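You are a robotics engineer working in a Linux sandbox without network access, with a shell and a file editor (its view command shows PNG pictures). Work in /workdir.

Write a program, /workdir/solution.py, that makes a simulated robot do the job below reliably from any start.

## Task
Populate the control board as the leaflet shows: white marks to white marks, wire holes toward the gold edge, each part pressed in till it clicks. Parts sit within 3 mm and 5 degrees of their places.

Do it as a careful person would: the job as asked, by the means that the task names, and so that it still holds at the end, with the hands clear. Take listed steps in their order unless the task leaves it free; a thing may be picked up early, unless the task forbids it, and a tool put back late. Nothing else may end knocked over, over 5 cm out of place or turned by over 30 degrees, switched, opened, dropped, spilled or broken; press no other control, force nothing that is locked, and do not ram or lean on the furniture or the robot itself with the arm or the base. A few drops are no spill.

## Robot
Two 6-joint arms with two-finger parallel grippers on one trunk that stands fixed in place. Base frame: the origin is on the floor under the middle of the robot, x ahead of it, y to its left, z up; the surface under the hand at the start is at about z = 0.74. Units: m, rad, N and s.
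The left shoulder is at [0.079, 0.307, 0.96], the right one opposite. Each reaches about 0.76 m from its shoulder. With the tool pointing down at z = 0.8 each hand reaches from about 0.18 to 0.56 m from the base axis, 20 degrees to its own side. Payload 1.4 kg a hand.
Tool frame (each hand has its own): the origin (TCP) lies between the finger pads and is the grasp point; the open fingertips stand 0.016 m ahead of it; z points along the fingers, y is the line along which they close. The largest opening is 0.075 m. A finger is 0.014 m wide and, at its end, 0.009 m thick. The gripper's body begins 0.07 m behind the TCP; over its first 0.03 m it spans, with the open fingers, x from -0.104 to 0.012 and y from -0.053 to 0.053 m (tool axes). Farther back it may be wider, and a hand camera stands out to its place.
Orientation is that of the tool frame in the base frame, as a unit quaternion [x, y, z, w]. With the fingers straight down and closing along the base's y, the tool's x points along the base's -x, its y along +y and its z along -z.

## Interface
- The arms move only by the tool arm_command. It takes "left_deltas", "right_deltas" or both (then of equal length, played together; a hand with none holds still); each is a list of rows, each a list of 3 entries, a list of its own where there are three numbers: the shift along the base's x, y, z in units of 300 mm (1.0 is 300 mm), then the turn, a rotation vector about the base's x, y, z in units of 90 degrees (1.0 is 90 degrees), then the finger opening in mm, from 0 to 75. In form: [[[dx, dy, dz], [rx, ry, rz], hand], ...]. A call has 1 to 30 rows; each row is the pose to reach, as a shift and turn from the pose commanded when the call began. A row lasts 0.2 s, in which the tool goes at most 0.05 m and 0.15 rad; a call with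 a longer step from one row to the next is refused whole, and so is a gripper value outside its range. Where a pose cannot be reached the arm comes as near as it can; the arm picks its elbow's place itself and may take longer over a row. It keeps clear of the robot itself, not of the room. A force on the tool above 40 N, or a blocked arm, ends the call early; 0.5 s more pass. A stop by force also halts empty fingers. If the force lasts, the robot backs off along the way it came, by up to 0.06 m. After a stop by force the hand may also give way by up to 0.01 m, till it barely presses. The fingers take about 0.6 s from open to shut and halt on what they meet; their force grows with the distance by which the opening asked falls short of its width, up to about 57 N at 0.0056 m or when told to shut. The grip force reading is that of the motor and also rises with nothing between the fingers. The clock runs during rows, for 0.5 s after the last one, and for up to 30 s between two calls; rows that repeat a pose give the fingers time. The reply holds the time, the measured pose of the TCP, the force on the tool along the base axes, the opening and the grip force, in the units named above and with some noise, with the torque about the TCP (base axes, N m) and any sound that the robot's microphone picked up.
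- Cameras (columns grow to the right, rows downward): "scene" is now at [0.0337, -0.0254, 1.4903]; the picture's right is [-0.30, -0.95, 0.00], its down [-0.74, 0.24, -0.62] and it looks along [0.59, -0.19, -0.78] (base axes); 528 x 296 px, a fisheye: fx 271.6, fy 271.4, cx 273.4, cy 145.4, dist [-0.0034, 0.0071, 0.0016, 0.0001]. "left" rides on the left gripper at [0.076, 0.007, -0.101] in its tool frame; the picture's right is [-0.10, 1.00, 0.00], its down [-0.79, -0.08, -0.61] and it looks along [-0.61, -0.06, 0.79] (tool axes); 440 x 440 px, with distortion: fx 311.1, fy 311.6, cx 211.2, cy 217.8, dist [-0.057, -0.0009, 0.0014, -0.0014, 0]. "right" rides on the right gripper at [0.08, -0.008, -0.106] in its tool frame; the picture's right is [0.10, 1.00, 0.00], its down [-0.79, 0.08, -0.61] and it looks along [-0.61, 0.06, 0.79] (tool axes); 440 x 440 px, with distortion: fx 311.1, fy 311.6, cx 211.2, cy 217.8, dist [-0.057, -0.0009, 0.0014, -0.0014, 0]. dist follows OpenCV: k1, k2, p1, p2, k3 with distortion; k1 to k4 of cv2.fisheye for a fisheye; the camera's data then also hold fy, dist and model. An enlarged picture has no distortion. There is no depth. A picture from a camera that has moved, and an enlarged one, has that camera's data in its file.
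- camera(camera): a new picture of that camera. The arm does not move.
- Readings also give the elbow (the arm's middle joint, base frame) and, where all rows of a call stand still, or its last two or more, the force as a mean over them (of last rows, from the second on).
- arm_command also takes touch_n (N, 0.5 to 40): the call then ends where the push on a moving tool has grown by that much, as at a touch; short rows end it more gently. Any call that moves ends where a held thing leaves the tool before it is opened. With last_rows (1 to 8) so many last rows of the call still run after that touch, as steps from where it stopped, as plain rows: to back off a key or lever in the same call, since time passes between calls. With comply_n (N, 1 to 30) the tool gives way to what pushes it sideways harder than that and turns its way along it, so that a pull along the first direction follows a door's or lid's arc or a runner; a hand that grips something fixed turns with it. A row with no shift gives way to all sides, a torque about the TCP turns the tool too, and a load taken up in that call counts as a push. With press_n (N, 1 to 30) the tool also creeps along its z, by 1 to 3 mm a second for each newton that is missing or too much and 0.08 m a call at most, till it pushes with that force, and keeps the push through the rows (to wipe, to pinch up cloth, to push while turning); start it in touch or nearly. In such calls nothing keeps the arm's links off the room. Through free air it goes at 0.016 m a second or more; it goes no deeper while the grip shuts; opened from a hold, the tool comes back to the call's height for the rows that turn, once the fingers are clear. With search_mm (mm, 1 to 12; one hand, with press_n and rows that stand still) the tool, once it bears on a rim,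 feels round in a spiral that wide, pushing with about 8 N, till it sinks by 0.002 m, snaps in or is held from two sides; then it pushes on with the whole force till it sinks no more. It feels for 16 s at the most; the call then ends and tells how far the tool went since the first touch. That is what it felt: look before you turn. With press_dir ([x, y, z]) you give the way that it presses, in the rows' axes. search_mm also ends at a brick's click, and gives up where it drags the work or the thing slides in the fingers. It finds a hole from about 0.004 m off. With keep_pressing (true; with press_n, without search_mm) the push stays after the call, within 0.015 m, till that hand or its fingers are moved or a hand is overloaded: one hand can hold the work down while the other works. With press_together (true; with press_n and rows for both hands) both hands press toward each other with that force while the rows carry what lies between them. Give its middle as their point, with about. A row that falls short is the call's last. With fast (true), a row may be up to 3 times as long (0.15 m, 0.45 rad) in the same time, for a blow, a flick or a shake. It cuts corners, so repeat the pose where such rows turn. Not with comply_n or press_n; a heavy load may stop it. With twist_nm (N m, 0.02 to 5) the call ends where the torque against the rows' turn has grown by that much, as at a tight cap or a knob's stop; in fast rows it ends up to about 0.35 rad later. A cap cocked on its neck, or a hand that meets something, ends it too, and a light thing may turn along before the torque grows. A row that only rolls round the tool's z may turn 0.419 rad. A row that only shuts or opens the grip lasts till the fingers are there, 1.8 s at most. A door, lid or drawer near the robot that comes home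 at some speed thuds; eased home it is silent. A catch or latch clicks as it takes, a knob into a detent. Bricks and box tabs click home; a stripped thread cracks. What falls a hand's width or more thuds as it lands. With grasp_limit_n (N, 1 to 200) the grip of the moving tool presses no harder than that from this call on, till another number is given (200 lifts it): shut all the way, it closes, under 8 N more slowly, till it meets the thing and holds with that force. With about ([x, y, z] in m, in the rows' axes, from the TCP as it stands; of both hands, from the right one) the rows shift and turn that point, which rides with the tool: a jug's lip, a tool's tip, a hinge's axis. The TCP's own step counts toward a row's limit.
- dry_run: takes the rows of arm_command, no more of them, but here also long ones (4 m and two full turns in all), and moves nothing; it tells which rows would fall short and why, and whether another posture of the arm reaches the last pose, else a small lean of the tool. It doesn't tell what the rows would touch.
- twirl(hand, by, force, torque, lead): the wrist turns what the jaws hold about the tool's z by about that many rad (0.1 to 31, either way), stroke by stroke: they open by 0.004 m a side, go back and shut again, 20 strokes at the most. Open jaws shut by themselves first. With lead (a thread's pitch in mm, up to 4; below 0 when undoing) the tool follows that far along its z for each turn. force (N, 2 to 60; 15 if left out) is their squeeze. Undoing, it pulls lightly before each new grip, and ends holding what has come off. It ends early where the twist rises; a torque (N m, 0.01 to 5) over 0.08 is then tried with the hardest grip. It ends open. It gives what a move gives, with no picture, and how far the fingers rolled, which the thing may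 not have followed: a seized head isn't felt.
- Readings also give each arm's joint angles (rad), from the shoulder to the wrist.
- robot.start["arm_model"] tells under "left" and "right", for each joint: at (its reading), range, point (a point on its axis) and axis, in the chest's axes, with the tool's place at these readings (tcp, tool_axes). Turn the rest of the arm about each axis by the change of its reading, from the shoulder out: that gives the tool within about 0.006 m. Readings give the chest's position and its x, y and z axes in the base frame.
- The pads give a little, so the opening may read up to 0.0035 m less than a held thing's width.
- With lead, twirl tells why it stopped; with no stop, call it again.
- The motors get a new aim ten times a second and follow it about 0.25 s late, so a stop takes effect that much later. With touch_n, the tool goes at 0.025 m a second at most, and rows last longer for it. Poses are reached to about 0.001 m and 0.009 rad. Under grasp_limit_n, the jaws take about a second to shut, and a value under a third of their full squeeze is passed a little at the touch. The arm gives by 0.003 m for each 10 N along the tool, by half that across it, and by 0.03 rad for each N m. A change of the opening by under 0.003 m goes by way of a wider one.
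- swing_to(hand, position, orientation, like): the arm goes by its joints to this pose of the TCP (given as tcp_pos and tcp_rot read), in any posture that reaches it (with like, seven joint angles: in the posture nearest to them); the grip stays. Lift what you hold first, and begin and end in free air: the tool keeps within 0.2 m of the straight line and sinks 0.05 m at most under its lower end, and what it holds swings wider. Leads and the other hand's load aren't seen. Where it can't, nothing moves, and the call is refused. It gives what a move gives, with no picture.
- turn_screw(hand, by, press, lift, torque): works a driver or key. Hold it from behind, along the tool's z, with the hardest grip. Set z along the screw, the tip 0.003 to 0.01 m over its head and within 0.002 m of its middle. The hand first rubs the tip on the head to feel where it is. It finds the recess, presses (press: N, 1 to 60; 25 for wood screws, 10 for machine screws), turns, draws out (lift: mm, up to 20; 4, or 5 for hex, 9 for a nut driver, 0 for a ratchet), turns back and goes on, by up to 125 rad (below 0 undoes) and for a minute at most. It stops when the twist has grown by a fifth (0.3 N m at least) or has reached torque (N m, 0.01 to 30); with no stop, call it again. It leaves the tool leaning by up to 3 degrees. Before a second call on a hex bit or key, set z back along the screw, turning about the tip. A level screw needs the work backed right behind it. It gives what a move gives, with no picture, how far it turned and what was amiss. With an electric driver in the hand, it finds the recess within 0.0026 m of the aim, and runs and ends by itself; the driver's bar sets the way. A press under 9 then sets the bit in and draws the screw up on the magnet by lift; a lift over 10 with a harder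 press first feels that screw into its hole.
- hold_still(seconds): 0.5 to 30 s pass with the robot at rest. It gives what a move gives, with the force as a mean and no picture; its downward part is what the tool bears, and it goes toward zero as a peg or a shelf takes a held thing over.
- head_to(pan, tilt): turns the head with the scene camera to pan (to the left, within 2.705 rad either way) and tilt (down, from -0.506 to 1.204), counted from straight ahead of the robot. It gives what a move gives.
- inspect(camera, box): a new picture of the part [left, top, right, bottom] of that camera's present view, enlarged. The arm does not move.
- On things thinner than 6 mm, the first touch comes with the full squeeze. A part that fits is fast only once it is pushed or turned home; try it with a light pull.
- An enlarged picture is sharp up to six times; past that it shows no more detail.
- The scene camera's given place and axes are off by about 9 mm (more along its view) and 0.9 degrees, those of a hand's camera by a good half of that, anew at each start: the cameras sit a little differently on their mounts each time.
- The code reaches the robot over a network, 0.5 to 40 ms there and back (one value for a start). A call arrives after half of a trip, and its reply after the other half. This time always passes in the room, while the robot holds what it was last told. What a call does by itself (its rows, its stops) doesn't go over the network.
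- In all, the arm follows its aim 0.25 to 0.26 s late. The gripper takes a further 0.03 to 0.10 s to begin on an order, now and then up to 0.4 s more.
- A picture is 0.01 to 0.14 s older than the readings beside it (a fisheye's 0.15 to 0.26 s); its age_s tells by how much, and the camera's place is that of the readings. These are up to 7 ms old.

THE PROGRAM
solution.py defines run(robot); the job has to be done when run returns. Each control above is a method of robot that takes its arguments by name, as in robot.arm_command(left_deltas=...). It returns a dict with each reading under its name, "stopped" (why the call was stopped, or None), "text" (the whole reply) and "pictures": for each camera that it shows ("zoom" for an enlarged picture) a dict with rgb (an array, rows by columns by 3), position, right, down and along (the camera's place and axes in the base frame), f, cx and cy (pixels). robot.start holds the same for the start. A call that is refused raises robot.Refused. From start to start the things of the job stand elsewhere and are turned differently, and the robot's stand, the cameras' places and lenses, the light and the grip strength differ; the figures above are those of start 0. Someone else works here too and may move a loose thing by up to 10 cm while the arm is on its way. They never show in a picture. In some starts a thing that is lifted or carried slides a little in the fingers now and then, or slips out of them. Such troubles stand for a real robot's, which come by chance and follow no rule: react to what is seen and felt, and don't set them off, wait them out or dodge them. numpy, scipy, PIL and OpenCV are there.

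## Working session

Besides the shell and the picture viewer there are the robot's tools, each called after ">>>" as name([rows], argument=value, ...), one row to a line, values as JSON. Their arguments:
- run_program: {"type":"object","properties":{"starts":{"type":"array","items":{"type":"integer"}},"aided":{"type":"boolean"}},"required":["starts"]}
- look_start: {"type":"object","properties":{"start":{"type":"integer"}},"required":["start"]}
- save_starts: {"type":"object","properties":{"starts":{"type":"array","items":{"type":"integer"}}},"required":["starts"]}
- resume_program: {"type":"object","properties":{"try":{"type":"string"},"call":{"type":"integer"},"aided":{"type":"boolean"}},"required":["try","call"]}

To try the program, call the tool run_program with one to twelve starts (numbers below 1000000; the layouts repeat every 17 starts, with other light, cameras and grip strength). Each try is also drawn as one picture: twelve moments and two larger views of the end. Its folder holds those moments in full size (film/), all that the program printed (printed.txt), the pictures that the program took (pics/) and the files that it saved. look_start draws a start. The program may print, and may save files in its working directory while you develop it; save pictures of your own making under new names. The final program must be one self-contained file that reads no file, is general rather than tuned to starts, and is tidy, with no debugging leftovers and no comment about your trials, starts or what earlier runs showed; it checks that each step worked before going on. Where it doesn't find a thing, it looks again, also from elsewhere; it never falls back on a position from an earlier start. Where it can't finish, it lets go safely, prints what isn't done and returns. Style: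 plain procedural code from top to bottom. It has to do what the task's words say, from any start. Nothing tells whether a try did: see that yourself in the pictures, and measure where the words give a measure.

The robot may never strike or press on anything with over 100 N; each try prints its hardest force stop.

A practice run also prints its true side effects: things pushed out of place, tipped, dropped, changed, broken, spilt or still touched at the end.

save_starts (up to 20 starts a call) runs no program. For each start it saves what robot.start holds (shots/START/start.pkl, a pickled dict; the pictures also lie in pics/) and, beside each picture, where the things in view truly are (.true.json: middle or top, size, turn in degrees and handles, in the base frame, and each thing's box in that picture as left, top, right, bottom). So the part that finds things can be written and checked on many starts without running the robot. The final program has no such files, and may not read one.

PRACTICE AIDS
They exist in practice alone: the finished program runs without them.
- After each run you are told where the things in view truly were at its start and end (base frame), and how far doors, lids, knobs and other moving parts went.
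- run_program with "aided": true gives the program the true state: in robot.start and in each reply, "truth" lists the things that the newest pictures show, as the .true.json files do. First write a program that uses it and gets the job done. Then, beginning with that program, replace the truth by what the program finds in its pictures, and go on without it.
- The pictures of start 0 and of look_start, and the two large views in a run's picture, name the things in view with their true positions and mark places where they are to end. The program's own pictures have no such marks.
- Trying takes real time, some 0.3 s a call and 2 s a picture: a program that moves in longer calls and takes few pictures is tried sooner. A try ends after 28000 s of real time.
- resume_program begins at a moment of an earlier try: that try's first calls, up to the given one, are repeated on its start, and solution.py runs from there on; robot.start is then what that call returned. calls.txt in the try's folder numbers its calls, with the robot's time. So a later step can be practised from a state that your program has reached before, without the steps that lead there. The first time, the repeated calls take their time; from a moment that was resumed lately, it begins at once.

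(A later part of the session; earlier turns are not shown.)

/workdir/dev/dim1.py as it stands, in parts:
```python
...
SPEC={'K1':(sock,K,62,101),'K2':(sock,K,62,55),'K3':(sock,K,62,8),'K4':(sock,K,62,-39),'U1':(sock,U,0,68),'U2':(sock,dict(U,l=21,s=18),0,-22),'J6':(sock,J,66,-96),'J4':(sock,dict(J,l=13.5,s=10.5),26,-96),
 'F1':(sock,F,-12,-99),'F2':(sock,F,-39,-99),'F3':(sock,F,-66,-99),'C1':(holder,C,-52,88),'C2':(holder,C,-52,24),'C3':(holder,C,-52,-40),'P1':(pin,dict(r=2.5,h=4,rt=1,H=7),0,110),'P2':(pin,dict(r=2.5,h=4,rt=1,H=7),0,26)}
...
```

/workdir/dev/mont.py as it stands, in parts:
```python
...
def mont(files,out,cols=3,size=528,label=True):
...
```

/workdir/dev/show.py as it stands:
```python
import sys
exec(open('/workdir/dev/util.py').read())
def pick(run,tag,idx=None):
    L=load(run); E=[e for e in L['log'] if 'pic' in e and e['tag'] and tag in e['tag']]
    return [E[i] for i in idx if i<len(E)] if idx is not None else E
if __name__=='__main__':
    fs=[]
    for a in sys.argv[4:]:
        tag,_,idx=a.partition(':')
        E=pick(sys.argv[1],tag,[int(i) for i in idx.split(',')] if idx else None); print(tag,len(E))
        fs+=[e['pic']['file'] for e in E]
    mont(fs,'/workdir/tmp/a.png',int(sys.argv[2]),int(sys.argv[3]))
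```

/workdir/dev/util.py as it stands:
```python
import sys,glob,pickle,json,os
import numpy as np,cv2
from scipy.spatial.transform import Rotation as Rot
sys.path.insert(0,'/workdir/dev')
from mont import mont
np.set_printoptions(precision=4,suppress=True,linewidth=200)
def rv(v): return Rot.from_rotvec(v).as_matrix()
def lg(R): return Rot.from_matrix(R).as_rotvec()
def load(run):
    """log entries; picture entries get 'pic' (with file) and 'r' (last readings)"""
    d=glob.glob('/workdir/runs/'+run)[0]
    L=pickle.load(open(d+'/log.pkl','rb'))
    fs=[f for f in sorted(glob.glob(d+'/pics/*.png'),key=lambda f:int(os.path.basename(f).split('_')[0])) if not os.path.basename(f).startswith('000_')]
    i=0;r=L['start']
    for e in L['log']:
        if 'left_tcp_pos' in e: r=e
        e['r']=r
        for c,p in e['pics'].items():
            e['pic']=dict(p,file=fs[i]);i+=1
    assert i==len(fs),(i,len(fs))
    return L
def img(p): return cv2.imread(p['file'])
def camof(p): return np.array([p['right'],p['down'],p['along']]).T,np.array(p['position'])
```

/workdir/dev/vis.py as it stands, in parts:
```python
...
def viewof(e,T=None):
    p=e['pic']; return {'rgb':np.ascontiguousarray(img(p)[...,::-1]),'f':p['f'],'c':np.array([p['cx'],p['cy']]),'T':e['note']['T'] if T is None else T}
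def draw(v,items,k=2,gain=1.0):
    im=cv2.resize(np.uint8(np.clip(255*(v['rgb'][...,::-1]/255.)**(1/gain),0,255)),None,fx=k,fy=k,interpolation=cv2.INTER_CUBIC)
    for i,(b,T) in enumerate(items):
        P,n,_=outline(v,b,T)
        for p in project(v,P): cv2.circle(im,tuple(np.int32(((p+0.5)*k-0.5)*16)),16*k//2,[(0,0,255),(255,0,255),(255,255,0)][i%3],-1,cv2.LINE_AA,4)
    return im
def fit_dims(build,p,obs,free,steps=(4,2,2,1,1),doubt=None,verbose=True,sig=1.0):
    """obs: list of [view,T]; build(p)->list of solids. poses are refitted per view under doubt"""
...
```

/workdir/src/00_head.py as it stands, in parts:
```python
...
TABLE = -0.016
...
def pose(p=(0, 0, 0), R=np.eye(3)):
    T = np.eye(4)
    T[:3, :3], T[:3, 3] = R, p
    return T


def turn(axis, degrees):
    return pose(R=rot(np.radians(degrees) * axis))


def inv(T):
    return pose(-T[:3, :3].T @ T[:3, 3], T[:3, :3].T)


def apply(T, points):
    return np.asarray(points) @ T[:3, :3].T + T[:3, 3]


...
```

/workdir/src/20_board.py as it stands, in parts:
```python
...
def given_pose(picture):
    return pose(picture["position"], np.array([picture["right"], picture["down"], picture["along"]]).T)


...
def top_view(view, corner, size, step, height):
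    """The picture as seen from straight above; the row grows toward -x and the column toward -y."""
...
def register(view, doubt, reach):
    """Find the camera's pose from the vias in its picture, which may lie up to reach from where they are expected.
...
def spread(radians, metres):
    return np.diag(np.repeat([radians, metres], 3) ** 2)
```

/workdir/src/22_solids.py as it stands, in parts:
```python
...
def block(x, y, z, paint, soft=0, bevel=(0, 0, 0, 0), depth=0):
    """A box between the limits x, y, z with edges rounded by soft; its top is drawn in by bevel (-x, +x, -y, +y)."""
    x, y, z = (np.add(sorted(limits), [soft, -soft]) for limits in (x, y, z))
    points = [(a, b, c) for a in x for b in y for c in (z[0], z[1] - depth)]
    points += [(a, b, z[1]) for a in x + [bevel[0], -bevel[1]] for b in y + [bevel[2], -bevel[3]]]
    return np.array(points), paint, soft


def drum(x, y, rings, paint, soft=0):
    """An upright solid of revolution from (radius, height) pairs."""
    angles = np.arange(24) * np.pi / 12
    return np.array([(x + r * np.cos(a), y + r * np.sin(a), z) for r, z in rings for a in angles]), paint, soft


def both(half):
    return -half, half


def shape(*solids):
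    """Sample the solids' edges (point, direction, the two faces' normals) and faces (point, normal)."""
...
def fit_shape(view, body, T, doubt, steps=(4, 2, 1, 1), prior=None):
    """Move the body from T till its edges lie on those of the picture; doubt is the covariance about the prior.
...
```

View /workdir/tmp/a.png

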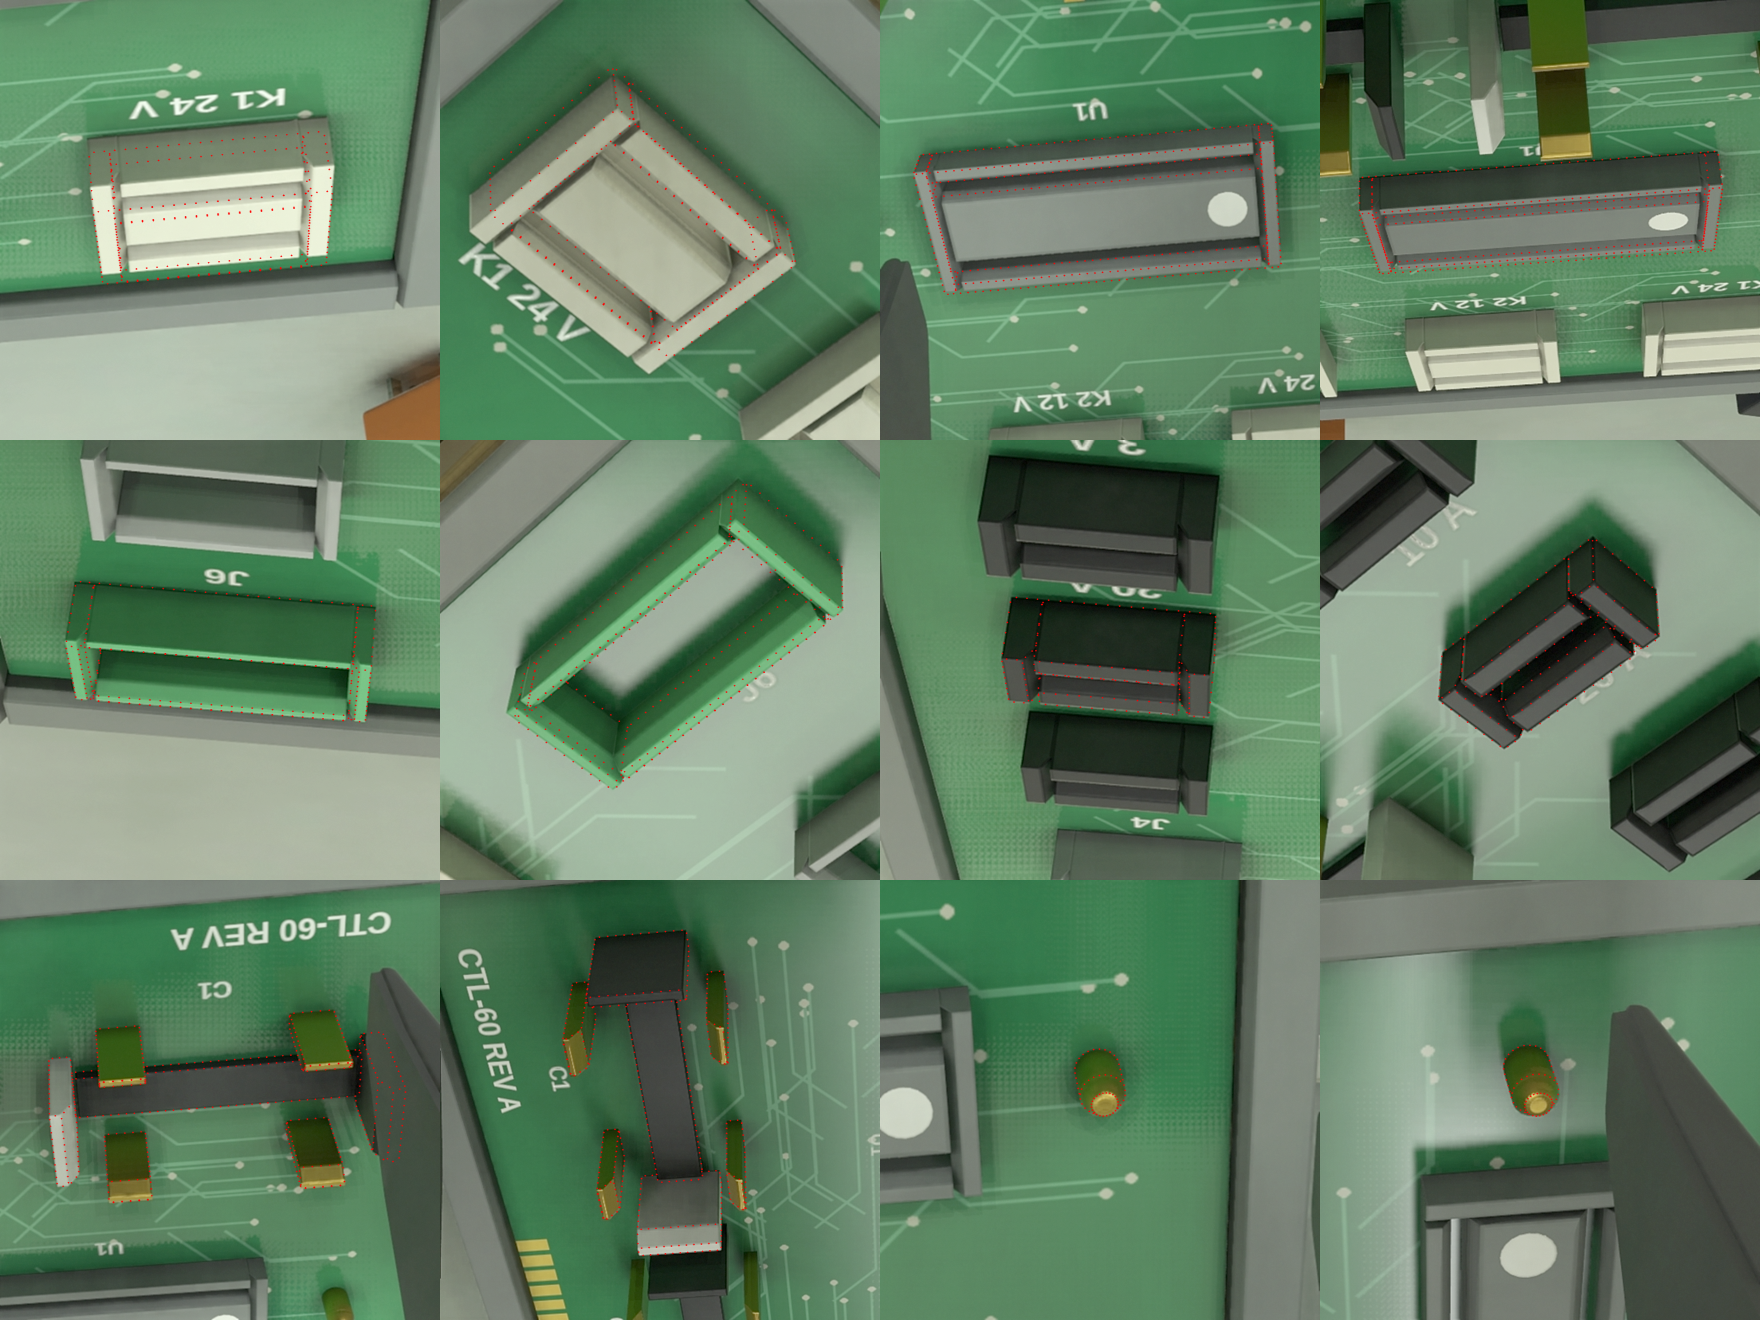

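```bash
cd /workdir; cat > dev/dim2.py <<'E'
import sys;a=sys.argv[1:];sys.argv=sys.argv[:1]
__name__='x';exec(open('/workdir/dev/dim1.py').read())
def outer(p): return [(block(both(p['w']),both(p['l']),(0,p['H']),'a')[0]+[p['x'],p['y'],0],'a',0)]
ims=[]
for k in SPEC:
    f,p,x,y=SPEC[k];p=dict(p,x=x,y=y)
    obs=[[viewof(e),np.eye(4)] for r in ('010_start0','010_start10') for e in pick(r,k)]
    if not obs: print(k,'none');continue
    print(k,end=' ')
    if f is sock:
        p.update({'K':dict(w=11.5,l=14.5,H=7),'U':dict(H=6),'J':dict(w=8.5,H=9),'F':dict(H=8)}[k[0]])
        p=fit_dims(outer,p,obs,['w','l','H','x','y'],doubt=spread(0.0005,0.0002),steps=(4,3,2,2,1,1),verbose=False)
        best=None
        p.update(bx=1.2,bz=1.6,**{'K':dict(s=10.5,xo=6.7,xi=4.8),'U':dict(s=p['l']-3,xo=8.3,xi=6.5),'J':dict(s=p['l']-2.7,xo=p['w']-2.9),'F':dict(s=8,xo=1)}[k[0]])
    elif f is holder: p.update(s=23.5,xi=9.4,t0=12,t1=19,H=15,bx=1.8,bz=2.5)
    free=[a for a in p if a!='mid' and (a!='xi' or p.get('mid',1))]
    p=fit_dims(f,p,obs,free,doubt=spread(0.0005,0.0002),steps=(1.5,1,1,1,.8,.8),sig=0.5)
    b=shape(*f(p))
    if k in a:
        for i in (1,2): ims.append(draw(obs[i][0],[(b,obs[i][1])],gain=1.4))
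mont(ims,'/workdir/tmp/a.png',3,560)
E
time python3 dev/dim2.py K1 U1 J6 | sed 's/([0-9.]*)//g'
```

```text
K1 w=11.84 l=14.59 s=11.05 xo=6.76 xi=5.30 H=6.72 bx=1.02 bz=1.32 x=62.31 y=100.03 | n 4 score 0.53
K2 w=9.45 l=14.65 s=11.03 xo=7.07 xi=5.06 H=6.54 bx=1.08 bz=1.51 x=59.71 y=54.18 | n 5 score 0.60
K3 w=11.67 l=14.41 s=10.85 xo=6.48 xi=5.44 H=8.21 bx=1.07 bz=1.00 x=59.83 y=8.11 | n 2 score 0.80
K4 w=11.80 l=13.09 s=10.42 xo=5.94 xi=5.95 H=8.24 bx=1.67 bz=0.81 x=59.83 y=-39.83 | n 2 score 0.60
U1 w=10.63 l=28.46 s=25.31 xo=7.63 xi=7.64 H=5.78 bx=1.11 bz=1.66 x=-0.71 y=68.06 | n 10 score 0.75
U2 w=11.53 l=20.78 s=17.62 xo=8.54 xi=6.69 H=6.01 bx=1.16 bz=1.52 x=0.18 y=-21.97 | n 7 score 0.87
J6 w=7.93 l=18.16 s=15.66 xo=5.45 H=8.10 bx=1.16 bz=1.73 x=66.07 y=-96.23 | n 3 score 0.88
J4 w=7.95 l=13.11 s=10.57 xo=5.39 H=7.79 bx=1.18 bz=1.86 x=26.32 y=-96.17 | n 6 score 0.91
F1 w=4.94 l=11.46 s=7.93 xo=1.06 H=8.01 bx=1.28 bz=1.46 x=-11.98 y=-99.18 | n 3 score 0.82
F2 w=4.98 l=11.47 s=7.94 xo=1.02 H=7.94 bx=1.27 bz=1.67 x=-39.06 y=-99.17 | n 4 score 0.81
F3 w=4.98 l=11.48 s=7.92 xo=0.94 H=7.95 bx=1.34 bz=1.46 x=-66.11 y=-99.16 | n 6 score 0.79
C1 rw=3.97 rh=1.93 s=23.54 l=27.06 ew=7.02 eh=15.99 eb=1.70 ez=2.81 xi=9.41 xo=11.96 t0=12.04 t1=19.02 H=14.75 bx=1.73 bz=2.00 x=-51.86 y=88.10 | n 8 score 0.81
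C2 none
C3 rw=3.97 rh=1.94 s=23.54 l=27.05 ew=6.98 eh=15.97 eb=1.74 ez=2.61 xi=9.46 xo=12.01 t0=12.06 t1=19.02 H=14.86 bx=1.52 bz=2.15 x=-51.88 y=-40.01 | n 8 score 0.84
P1 r=2.46 h=5.75 rt=1.43 H=7.83 x=0.22 y=110.10 | n 13 score 0.77
P2 r=2.48 h=4.22 rt=0.96 H=6.98 x=0.32 y=26.05 | n 6 score 0.66
real	0m40.964s
user	0m36.800s
sys	0m0.398s
```

View /workdir/tmp/a.png

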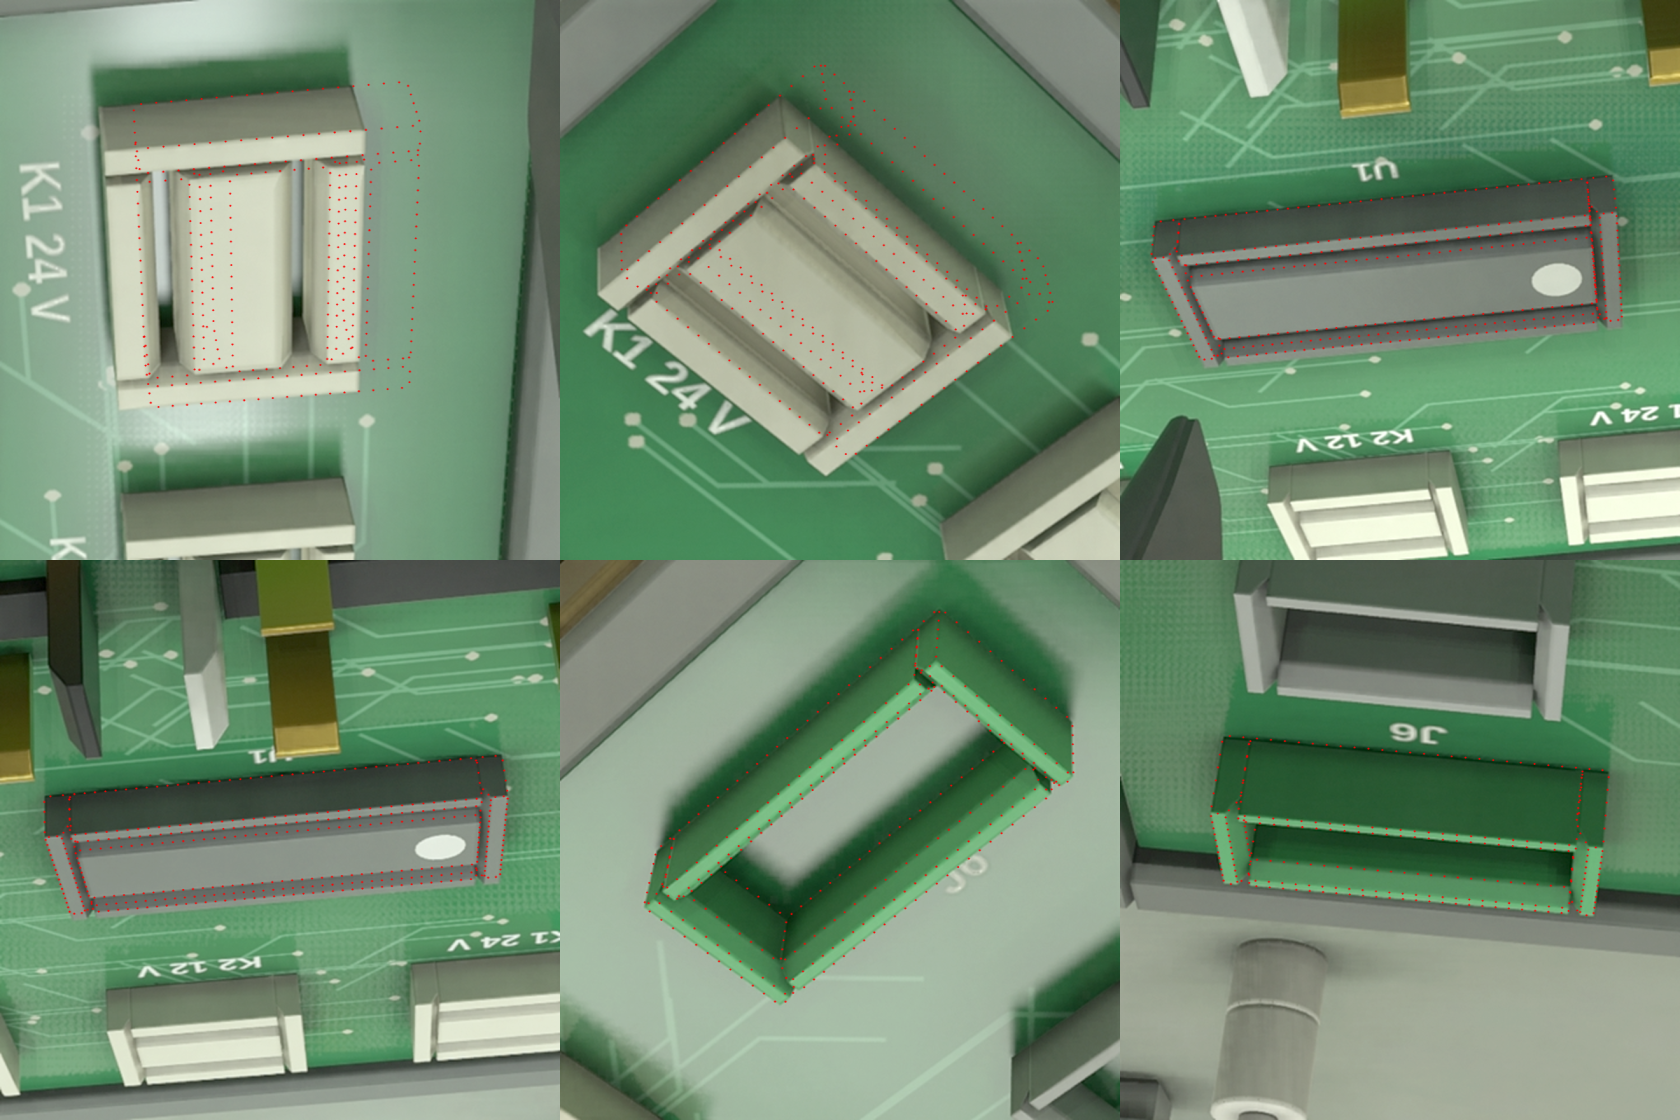

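```bash
cd /workdir; cat > dev/dim3.py <<'E'
import sys;a=sys.argv[1:];sys.argv=sys.argv[:1]
__name__='x';exec(open('/workdir/dev/dim1.py').read())
for k,y in (('K1',100),('K2',54),('K3',8),('K4',-38)):
    p=dict(w=10.5,l=14.5,s=11,xo=7,xi=5,H=7,bx=1.2,bz=1.6,mid=1,x=58,y=y)
    obs=[[viewof(e),np.eye(4)] for r in ('010_start0','010_start10') for e in pick(r,k)]
    print(k,end=' ');fit_dims(sock,p,obs,[a for a in p if a!='mid'],doubt=spread(0.0005,0.0002),steps=(1.5,1,1,1,.8,.8),sig=0.5)
p=dict(w=11.5,l=28.4,s=25.3,xo=8.55,xi=6.7,H=6,bx=1.2,bz=1.6,mid=1,x=0.1,y=68)
obs=[[viewof(e),np.eye(4)] for r in ('010_start0','010_start10') for e in pick(r,'U1')]
fit_dims(sock,p,obs,[a for a in p if a!='mid'],doubt=spread(0.0005,0.0002),steps=(1,1,1,.8,.8),sig=0.5)
for k,y in (('P1',110),('P2',26)):
  obs=[[viewof(e),np.eye(4)] for r in ('010_start0','010_start10') for e in pick(r,k)]
  p=dict(r=2.5,h=6,rt=1.3,H=8,x=0.1,y=y);fit_dims(pin,p,obs,list(p),doubt=spread(0.0005,0.0002),steps=(1,1,1,.8,.8),sig=0.5)
E
python3 dev/dim3.py | sed 's/([0-9.]*)//g'
cat > dev/dim4.py <<'E'
exec(open('/workdir/dev/vis.py').read())
def chip(p): return [block(both(p['w']),both(p['l']),(p['z0'],p['H']),'black',0.4),drum(0,p['dy'],[(p['dr'],p['H']),(p['dr'],p['H']+0.1)],'white')]+[block((s*p['xi'],s*p['xo']),both(p['ll']),(0,p['lz']),'metal') for s in(1,-1)]
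def relay(p): return [block(both(p['w']),both(p['l']),(p['z0'],p['H']),'black',p['r'])]+[block((s*5.6,s*6.4),(y*p['py']-p['pw'],y*p['py']+p['pw']),(0,p['z0']),'metal') for s in(1,-1) for y in(-1.5,-.5,.5,1.5)]
def plug(n): return lambda p:[block(both(p['w']),both(p['l']),(p['z0'],p['H']),'green',p['r']),block(both(p['fw']),both(p['fl']),(0,p['z0']+1),'green',0.6)]+[drum(p['sx'],(i-(n-1)/2)*p['pitch'],[(p['sr'],p['H']),(p['sr'],p['H']+0.15)],'metal') for i in range(n)]+[block((-p['w']-.15,-p['w']),((i-(n-1)/2)*p['pitch']-p['hw'],(i-(n-1)/2)*p['pitch']+p['hw']),(p['h0'],p['h1']),'black') for i in range(n)]
def fuse(p): return [block(both(p['w']),both(p['l']),(p['z0'],p['H']),'red',p['r'])]+[block(both(p['t']),(s*p['y0'],s*p['y1']),(0,p['z0']),'metal') for s in(1,-1)]
def spacer(p): return [drum(0,0,[(p['R'],0),(p['R'],p['g'])],'white'),drum(0,0,[(p['R'],p['g']),(p['R'],p['h'])],'white'),drum(0,0,[(p['r'],p['h']),(p['r'],p['h2']),(p['rt'],p['H'])],'white')]
def display(p): return [block(both(p['w']),both(p['l']),(0,p['t']),'blue'),block(both(p['bw']),both(p['bl']),(p['t'],p['H']),'black',0.5),block(both(p['sw']),both(p['sl']),(p['H'],p['H']+.1),'lime')]+[drum(0,s*p['hy'],[(p['hr'],p['t']),(p['hr'],p['t']+.05)],'table') for s in (1,-1)]
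def cap(p): return [drum(0,0,[(p['R']-1,0),(p['R'],1),(p['R'],p['g'])],'blue'),drum(0,0,[(p['R2'],p['g']),(p['R2'],p['H']-p['c']),(p['R2']-p['c']*.3,p['H']-p['c']*.3),(p['R2']-p['c'],p['H'])],'white'),drum(0,0,[(p['r'],p['H']),(p['r'],p['H']+.1)],'blue'),drum(0,0,[(p['r2'],p['H']+.1),(p['r2'],p['H']+.2)],'metal')]
CH=dict(w=7,l=26,z0=5.5,H=10,dy=19,dr=3.5,xi=7.2,xo=8,ll=24.8,lz=8)
SPEC={'long chip':(chip,CH),'short chip':(chip,dict(CH,l=18.5,dy=12,ll=17.2)),'relay':(relay,dict(w=10.5,l=14,z0=5.5,H=29.5,r=0.8,py=6,pw=1.4)),
'green term':(plug(6),dict(w=7.5,l=16.2,z0=8,H=22,r=1,fw=5,fl=15.2,sx=2,pitch=5.08,sr=1.8,hw=1.7,h0=11,h1=17)),'grey term':(plug(4),dict(w=7.5,l=11.2,z0=8,H=22,r=1,fw=5,fl=10.2,sx=2,pitch=5.08,sr=1.8,hw=1.7,h0=11,h1=17)),
'fuse':(fuse,dict(w=3,l=9.5,z0=7,H=20,r=1,t=.45,y0=2.3,y1=7.5)),'spacer':(spacer,dict(R=6,g=9,h=22,r=2.4,h2=26.5,rt=1.2,H=29)),'display':(display,dict(w=16,l=50,t=2,bw=13,bl=32,H=10.5,sw=9,sl=28,hy=42,hr=3)),
'capacitor':(cap,dict(R=9,g=34,R2=9.2,H=46,c=2,r=6,r2=4.3))}
def starts(k,t,base):
    c=apply(base,t['centre'])
    out=[]
    if k=='fuse':
        for y in range(0,360,90): out.append(pose([c[0],c[1],TABLE+.003])@turn(Z,t['yaw']+y)@turn(Y,90)@pose([0,0,-.010]))
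    else:
        for y in (90,-90): out.append(pose([c[0],c[1],TABLE+.004*(k=='capacitor')])@turn(Z,t['yaw']+y))
    return out
if __name__=='__main__':
  ims=[]
  for k in sys.argv[1:]:
    f,p=SPEC[k];b=shape(*f(p));obs=[]
    for r in ('010_start0','010_start10'):
      for e in pick(r,k):
        v=viewof(e);best=[]
        for T in starts(k,e['note']['thing'],e['note']['base']):
            best.append(fit_shape(v,b,T,np.diag(np.array([.005,.005,.03,.002,.002,.002])**2),steps=(8,6,4,3,2)))
        T,_,s=max(best,key=lambda x:x[2])
        if s>0.35: obs.append([v,T])
    print(k,end=' ')
    p=fit_dims(f,p,obs,list(p),doubt=np.diag(np.array([.005,.005,.02,.001,.001,.001])**2),steps=(2.5,2,1.5,1,1,1),sig=0.7)
    b=shape(*f(p))
    for i in (0,len(obs)-2): ims.append(draw(obs[i][0],[(b,obs[i][1])],gain=1.3))
  mont(ims,'/workdir/tmp/a.png',6,320)
E
time python3 dev/dim4.py "long chip" "short chip" relay "green term" "grey term" fuse spacer display capacitor | sed 's/([0-9.]*)//g'
```

```text
K1 w=11.06 l=14.59 s=10.96 xo=6.94 xi=5.11 H=6.76 bx=1.13 bz=1.66 x=58.46 y=100.00 | n 4 score 0.87
K2 w=11.10 l=14.58 s=10.98 xo=7.04 xi=5.01 H=6.72 bx=1.09 bz=1.55 x=58.65 y=54.16 | n 5 score 0.78
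K3 w=11.17 l=14.55 s=10.93 xo=6.99 xi=5.10 H=7.05 bx=1.11 bz=1.45 x=58.28 y=8.06 | n 2 score 0.94
K4 w=11.16 l=14.59 s=10.98 xo=7.07 xi=5.04 H=6.71 bx=1.06 bz=1.55 x=58.71 y=-37.99 | n 2 score 0.91
w=11.52 l=28.42 s=25.27 xo=8.56 xi=6.66 H=6.01 bx=1.13 bz=1.61 x=0.13 y=68.08 | n 10 score 0.86
r=2.46 h=5.78 rt=1.42 H=7.87 x=0.22 y=110.10 | n 13 score 0.76
r=2.48 h=5.81 rt=1.33 H=7.96 x=0.30 y=26.05 | n 6 score 0.79
long chip w=6.96 l=25.76 z0=7.59 H=10.38 dy=20.40 dr=3.20 xi=7.18 xo=7.19 ll=24.80 lz=8.70 | n 6 score 0.72
short chip w=7.05 l=18.22 z0=5.14 H=10.08 dy=12.80 dr=3.20 xi=7.00 xo=7.93 ll=17.19 lz=8.11 | n 7 score 0.70
relay w=10.54 l=14.06 z0=5.67 H=29.41 r=0.96 py=6.08 pw=1.41 | n 16 score 0.68
green term w=7.41 l=16.39 z0=6.66 H=21.88 r=1.24 fw=4.99 fl=15.31 sx=2.17 pitch=5.07 sr=1.83 hw=2.06 h0=10.81 h1=17.21 | n 7 score 0.69
grey term w=7.54 l=11.14 z0=7.01 H=21.91 r=1.01 fw=4.70 fl=10.34 sx=1.80 pitch=5.07 sr=1.82 hw=1.81 h0=10.86 h1=16.83 | n 4 score 0.79
fuse w=2.72 l=9.69 z0=7.01 H=19.96 r=1.02 t=0.01 y0=2.41 y1=7.38 | n 14 score 0.69
spacer R=5.97 g=8.50 h=21.47 r=2.48 h2=26.70 rt=1.46 H=28.29 | n 6 score 0.73
display w=15.97 l=49.90 t=0.84 bw=13.77 bl=30.81 H=10.56 sw=9.06 sl=27.03 hy=41.97 hr=2.95 | n 8 score 0.88
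capacitor R=9.05 g=34.36 R2=9.07 H=45.50 c=3.12 r=5.97 r2=4.49 | n 14 score 0.73
real	0m52.214s
user	0m48.881s
sys	0m0.754s
```

View /workdir/tmp/a.png

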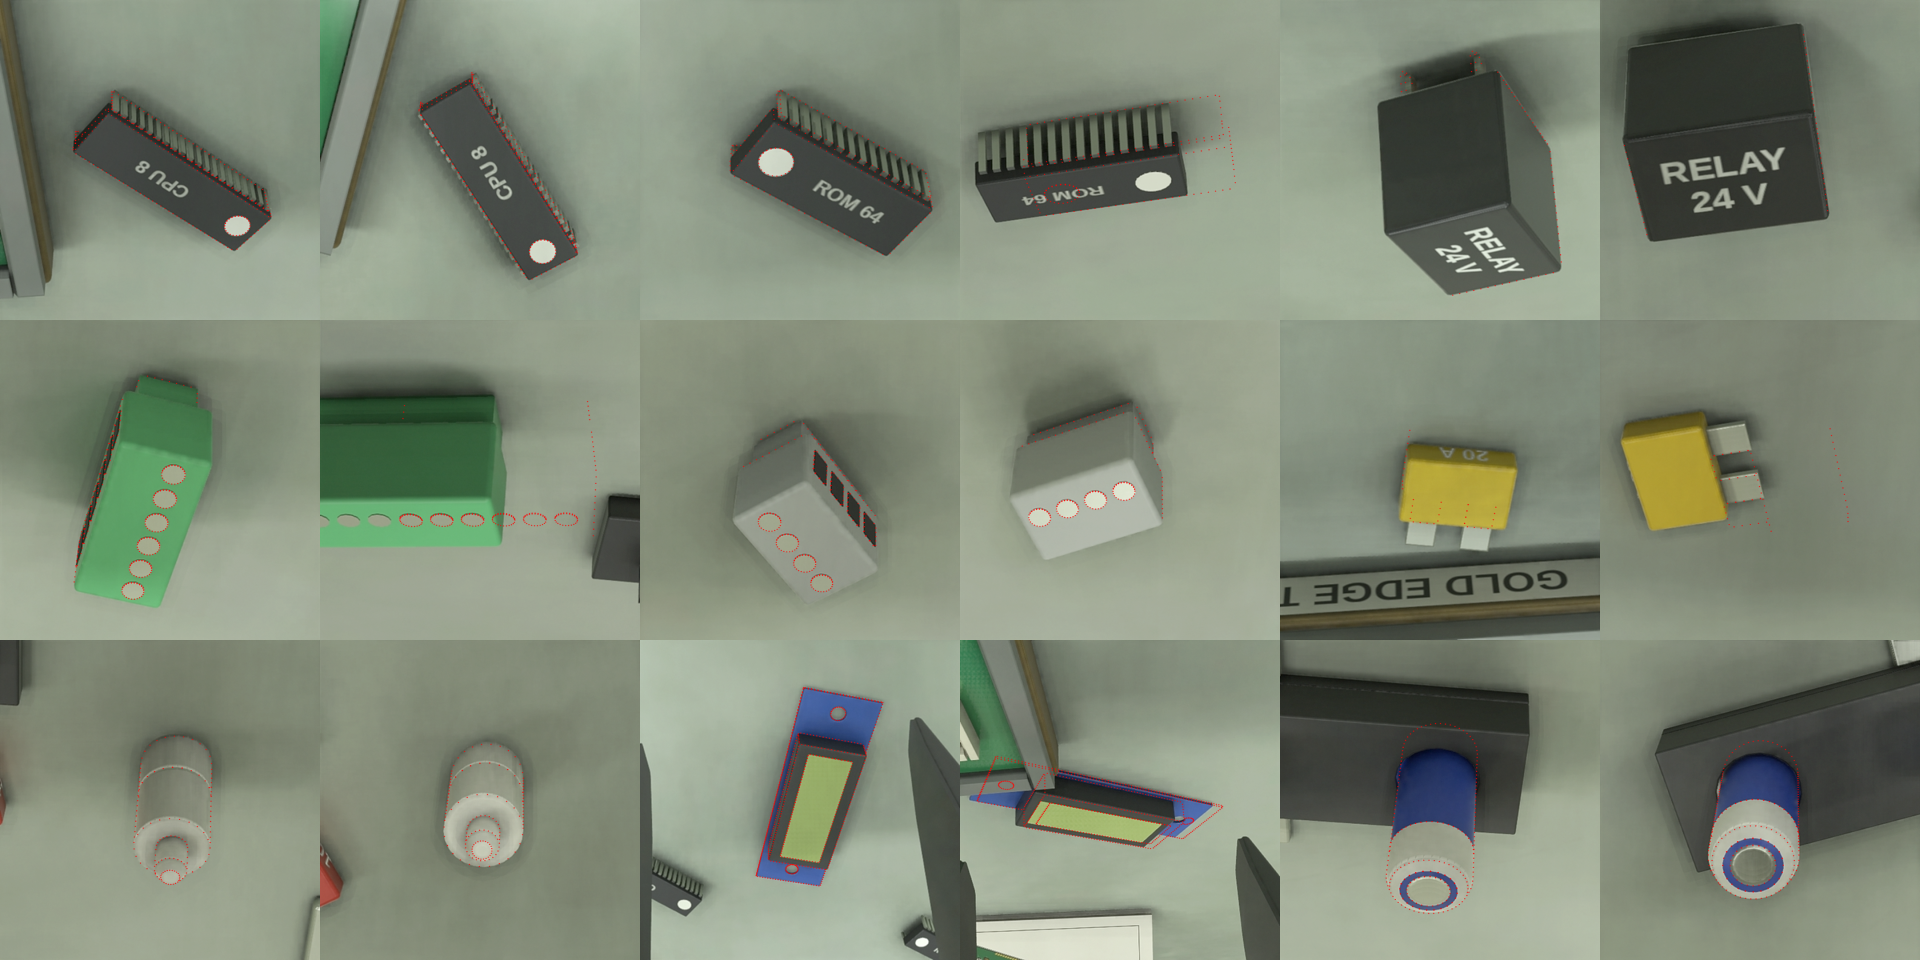

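```bash
cd /workdir; cat > src/24_shapes.py <<'E'


# ---------------------------------------------------------------- the parts, the board and the fingers (mm)
# A part's origin is the middle of its underside as it sits on the board, with its length along y.

def chip(half, legs):
    return shape(block(both(7), both(half), (5.5, 10), "black", 0.4),
                 drum(0, half - 5.5, [(3.2, 10), (3.2, 10.1)], "white"),
                 *(block((7.3 * s, 7.9 * s), both(legs), (0, 8.3), "any") for s in (1, -1)))


def relay(paint):
    return shape(block(both(10.5), both(14), (5.5, 29.5), paint, 1),
                 *(block((5.6 * s, 6.4 * s), (y - 1.4, y + 1.4), (0, 5.5), "any") for s in (1, -1) for y in (-9, -3, 3, 9)))


def plug(paint, poles):
    half, rows = 2.54 * poles, 5.08 * (np.arange(poles) - (poles - 1) / 2)
    return shape(block(both(7.5), both(half + 1), (7, 22), paint, 1), block(both(5), both(half), (0, 8), paint, 0.6),
                 *(drum(2, y, [(1.8, 22), (1.8, 22.15)], "metal") for y in rows),
                 *(block((-7.65, -7.5), (y - 1.8, y + 1.8), (11, 17), "black") for y in rows))


def fuse(paint):
    return shape(block(both(3), both(9.5), (7, 20), paint, 1),
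                 *(block(both(0.5), (2.4 * s, 7.4 * s), (0, 7), "metal") for s in (1, -1)))


def socket(paint, width, length, slot, reach, height):
    """Two end walls and bars between them, with bevelled slots that span slot in x and twice reach in y."""
    bars = [((slot[1], width), (1.2, 0)), ((-width, -slot[1]), (0, 1.2))] + [(both(slot[0]), (1.2, 1.2))] * (slot[0] > 0)
    return shape(block(both(width), (reach, length), (0, height), paint, 0, (0, 0, 1.2, 0), 1.6),
                 block(both(width), (-length, -reach), (0, height), paint, 0, (0, 0, 0, 1.2), 1.6),
                 *(block(x, both(reach), (0, height), paint, 0, bevel + (0, 0), 1.6) for x, bevel in bars))


def finger(s):
    """The finger on the side s of the tool's y, as it looks when the gripper is shut."""
    tip = [(x, y * s, z) for z, thick, back in ((15.5, 2.4, -6), (-10, 6.5, -30)) for x in (5.7, back) for y in (0, thick)]
    root = [(x, y * s, z) for z, inner, thick, back in ((-10, 0, 6.5, -30), (-52, 2.5, 22, -70), (-62, 3, 23, -95))
            for x in (5.7, back) for y in (inner, thick)]
    return shape((np.array(tip), "black", 0), (np.array(root), "black", 0))


SHAPES = {
    "long chip": chip(25.8, 24.8), "short chip": chip(18.2, 17.2),
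    "capacitor": shape(drum(0, 0, [(7.5, 0), (9, 1.5), (9, 34.4)], "blue"),
                       drum(0, 0, [(9.1, 34.4), (9.1, 43), (8.3, 45), (6.3, 46)], "white"),
                       drum(0, 0, [(6, 46), (6, 46.1)], "blue"), drum(0, 0, [(4.5, 46.1), (4.5, 46.2)], "metal")),
    "black relay": relay("black"), "orange relay": relay("orange"),
    "red fuse": fuse("red"), "yellow fuse": fuse("yellow"), "purple fuse": fuse("purple"),
    "grey plug": plug("grey", 4), "green plug": plug("green", 6),
    "spacer": shape(drum(0, 0, [(6, 0), (6, 8.7)], "white"), drum(0, 0, [(6, 8.7), (6, 21.8)], "white"),
                    drum(0, 0, [(2.5, 21.8), (2.5, 26.8), (1.4, 28.7)], "white")),
    "display": shape(block(both(16), both(50), (0, 1.4), "blue"), block(both(14), both(31), (1.4, 10.6), "black", 0.5),
                     block(both(9), both(27), (10.6, 10.7), "lime"),
                     *(drum(0, y, [(3, 1.4), (3, 1.5)], "any") for y in both(42))),
    "U1": socket("grey", 11.5, 28.4, (6.67, 8.57), 25.3, 6), "U2": socket("grey", 11.5, 20.8, (6.67, 8.57), 17.7, 6),
    "K": socket("white", 11.1, 14.6, (5.05, 7), 11, 7), "F": socket("black", 5, 11.5, (0, 1), 7.95, 8),
    "J4": socket("grey", 7.95, 13.1, (0, 5.4), 10.57, 8), "J6": socket("green", 7.95, 18.2, (0, 5.4), 15.65, 8),
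    "C": shape(block(both(4), both(23.5), (0, 2), "black"),
               block(both(7), (23.5, 27), (0, 16), "black", 0, (0, 0, 1.7, 0), 2.7),
               block(both(7), (-27, -23.5), (0, 16), "white", 0, (0, 0, 0, 1.7), 2.7),
               *(block((9.4 * s, 12 * s), y, (0, 15), "any", 0, (1.7 * (s > 0), 1.7 * (s < 0), 0, 0), 2.3)
                 for s in (1, -1) for y in ((12, 19), (-19, -12)))),
    "pin": shape(drum(0, 0, [(2.5, 0), (2.5, 5.8), (1.4, 7.9)], "any")),
    "finger +": finger(1), "finger -": finger(-1),
}
E
python3 - <<'E'
import re
s=open('/workdir/src/20_board.py').read()
a=s.index('"""',s.index('VIAS = '))+3;b=s.index('"""',a)
P=[[int(v) for v in p.split(',')] for p in s[a:b].split()]
P=['%d,%d'%(round((x-12)/1.0012),round((y+2)/1.0012)) for x,y in P]
import textwrap
s=s[:a]+'\n'+textwrap.fill(' '.join(P),116,initial_indent='    ',subsequent_indent='    ',break_on_hyphens=False)+'\n    '+s[b:]
open('/workdir/src/20_board.py','w').write(s)
E
cat > dev/surv0.py <<'E'
exec(open('/workdir/dev/vis.py').read())
LAY=pickle.load(open('/workdir/tmp/layouts.pkl','rb'))
OUT={}
for s in range(17):
    L=load(('005' if s<9 else '006')+'_start%d'%s); E=[e for e in L['log'] if 'pic' in e and e['name']=='inspect']
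    B=pose([-LAY[s]['board'][0],-LAY[s]['board'][1],-0.756])
    v=viewof(E[0],B@given_pose(E[0]['pic']))
    f=register(v,spread(0.03,0.03),0.04)
    corr=f[0]['T']@inv(given_pose(E[0]['pic']))
    OUT[s]=dict(views=[dict(pic=e['pic'],T=corr@given_pose(e['pic'])) for e in E],things=[dict(t,centre=apply(B,t['centre'])) for t in LAY[s]['things']],B=B)
    print(s,len(E),np.sqrt(np.diag(f[1]))[3:]*1e3,[round(e['pic']['f']) for e in E])
pickle.dump(OUT,open('/workdir/tmp/surv.pkl','wb'))
ims=[]
for s in (0,9):
    acc=np.zeros((620,1200,3),np.uint8)
    for w in OUT[s]['views'][-2::-1]:
        t=top_view(viewof(w,w['T']),np.array([0.40,0.6]),(0.62,1.2),0.001,TABLE);m=cv2.erode(np.uint8(t.sum(2)>0),np.ones((5,5)))>0;acc[m]=t[m]
    ims.append(acc[...,::-1])
cv2.imwrite('/workdir/tmp/a.png',np.vstack(ims))
E
time python3 dev/surv0.py
```

```text
0 10 [0.8818 1.0852 0.5967] [1314, 1056, 1347, 1349, 1060, 1190, 1416, 1418, 1193, 1040]
1 10 [0.821  1.0336 0.6645] [1320, 1056, 1344, 1346, 1060, 1190, 1416, 1418, 1193, 1042]
2 10 [0.8644 1.0392 0.5811] [1314, 1056, 1344, 1346, 1060, 1190, 1416, 1418, 1194, 1042]
3 10 [0.7781 0.9991 0.6191] [1331, 1056, 1344, 1346, 1065, 1192, 1416, 1420, 1198, 1042]
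4 10 [0.8547 1.0556 0.6626] [1322, 1056, 1344, 1346, 1060, 1192, 1416, 1420, 1198, 1042]
5 10 [0.878  1.0579 0.628 ] [1311, 1056, 1344, 1346, 1060, 1190, 1416, 1418, 1194, 1042]
6 10 [0.9278 1.018  0.6262] [1273, 1056, 1344, 1346, 1060, 1190, 1416, 1420, 1198, 1042]
7 10 [0.8275 1.0253 0.6271] [1326, 1056, 1344, 1346, 1060, 1190, 1416, 1418, 1194, 1042]
8 10 [0.8091 1.0099 0.7366] [1309, 1056, 1344, 1346, 1060, 1190, 1418, 1418, 1194, 1041]
9 10 [0.7816 1.0276 0.6733] [1334, 1056, 1347, 1349, 1060, 1190, 1416, 1418, 1193, 1040]
10 10 [0.7726 0.9681 0.6193] [1322, 1056, 1344, 1346, 1060, 1190, 1416, 1418, 1194, 1042]
11 10 [0.9605 1.082  0.5597] [1294, 1056, 1344, 1346, 1060, 1190, 1416, 1418, 1194, 1042]
12 10 [0.9617 1.093  0.5732] [1275, 1056, 1347, 1346, 1060, 1190, 1416, 1418, 1193, 1039]
13 10 [0.9011 1.0485 0.6916] [1299, 1058, 1347, 1349, 1060, 1189, 1416, 1418, 1193, 1040]
14 10 [0.893  1.0792 0.612 ] [1300, 1058, 1347, 1349, 1062, 1189, 1414, 1418, 1193, 1037]
15 10 [0.827  1.0493 0.6299] [1331, 1056, 1344, 1346, 1060, 1192, 1416, 1420, 1198, 1042]
16 10 [0.8195 1.0076 0.6193] [1333, 1058, 1347, 1349, 1060, 1190, 1416, 1418, 1193, 1040]
real	0m17.878s
user	0m14.479s
sys	0m1.133s
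```

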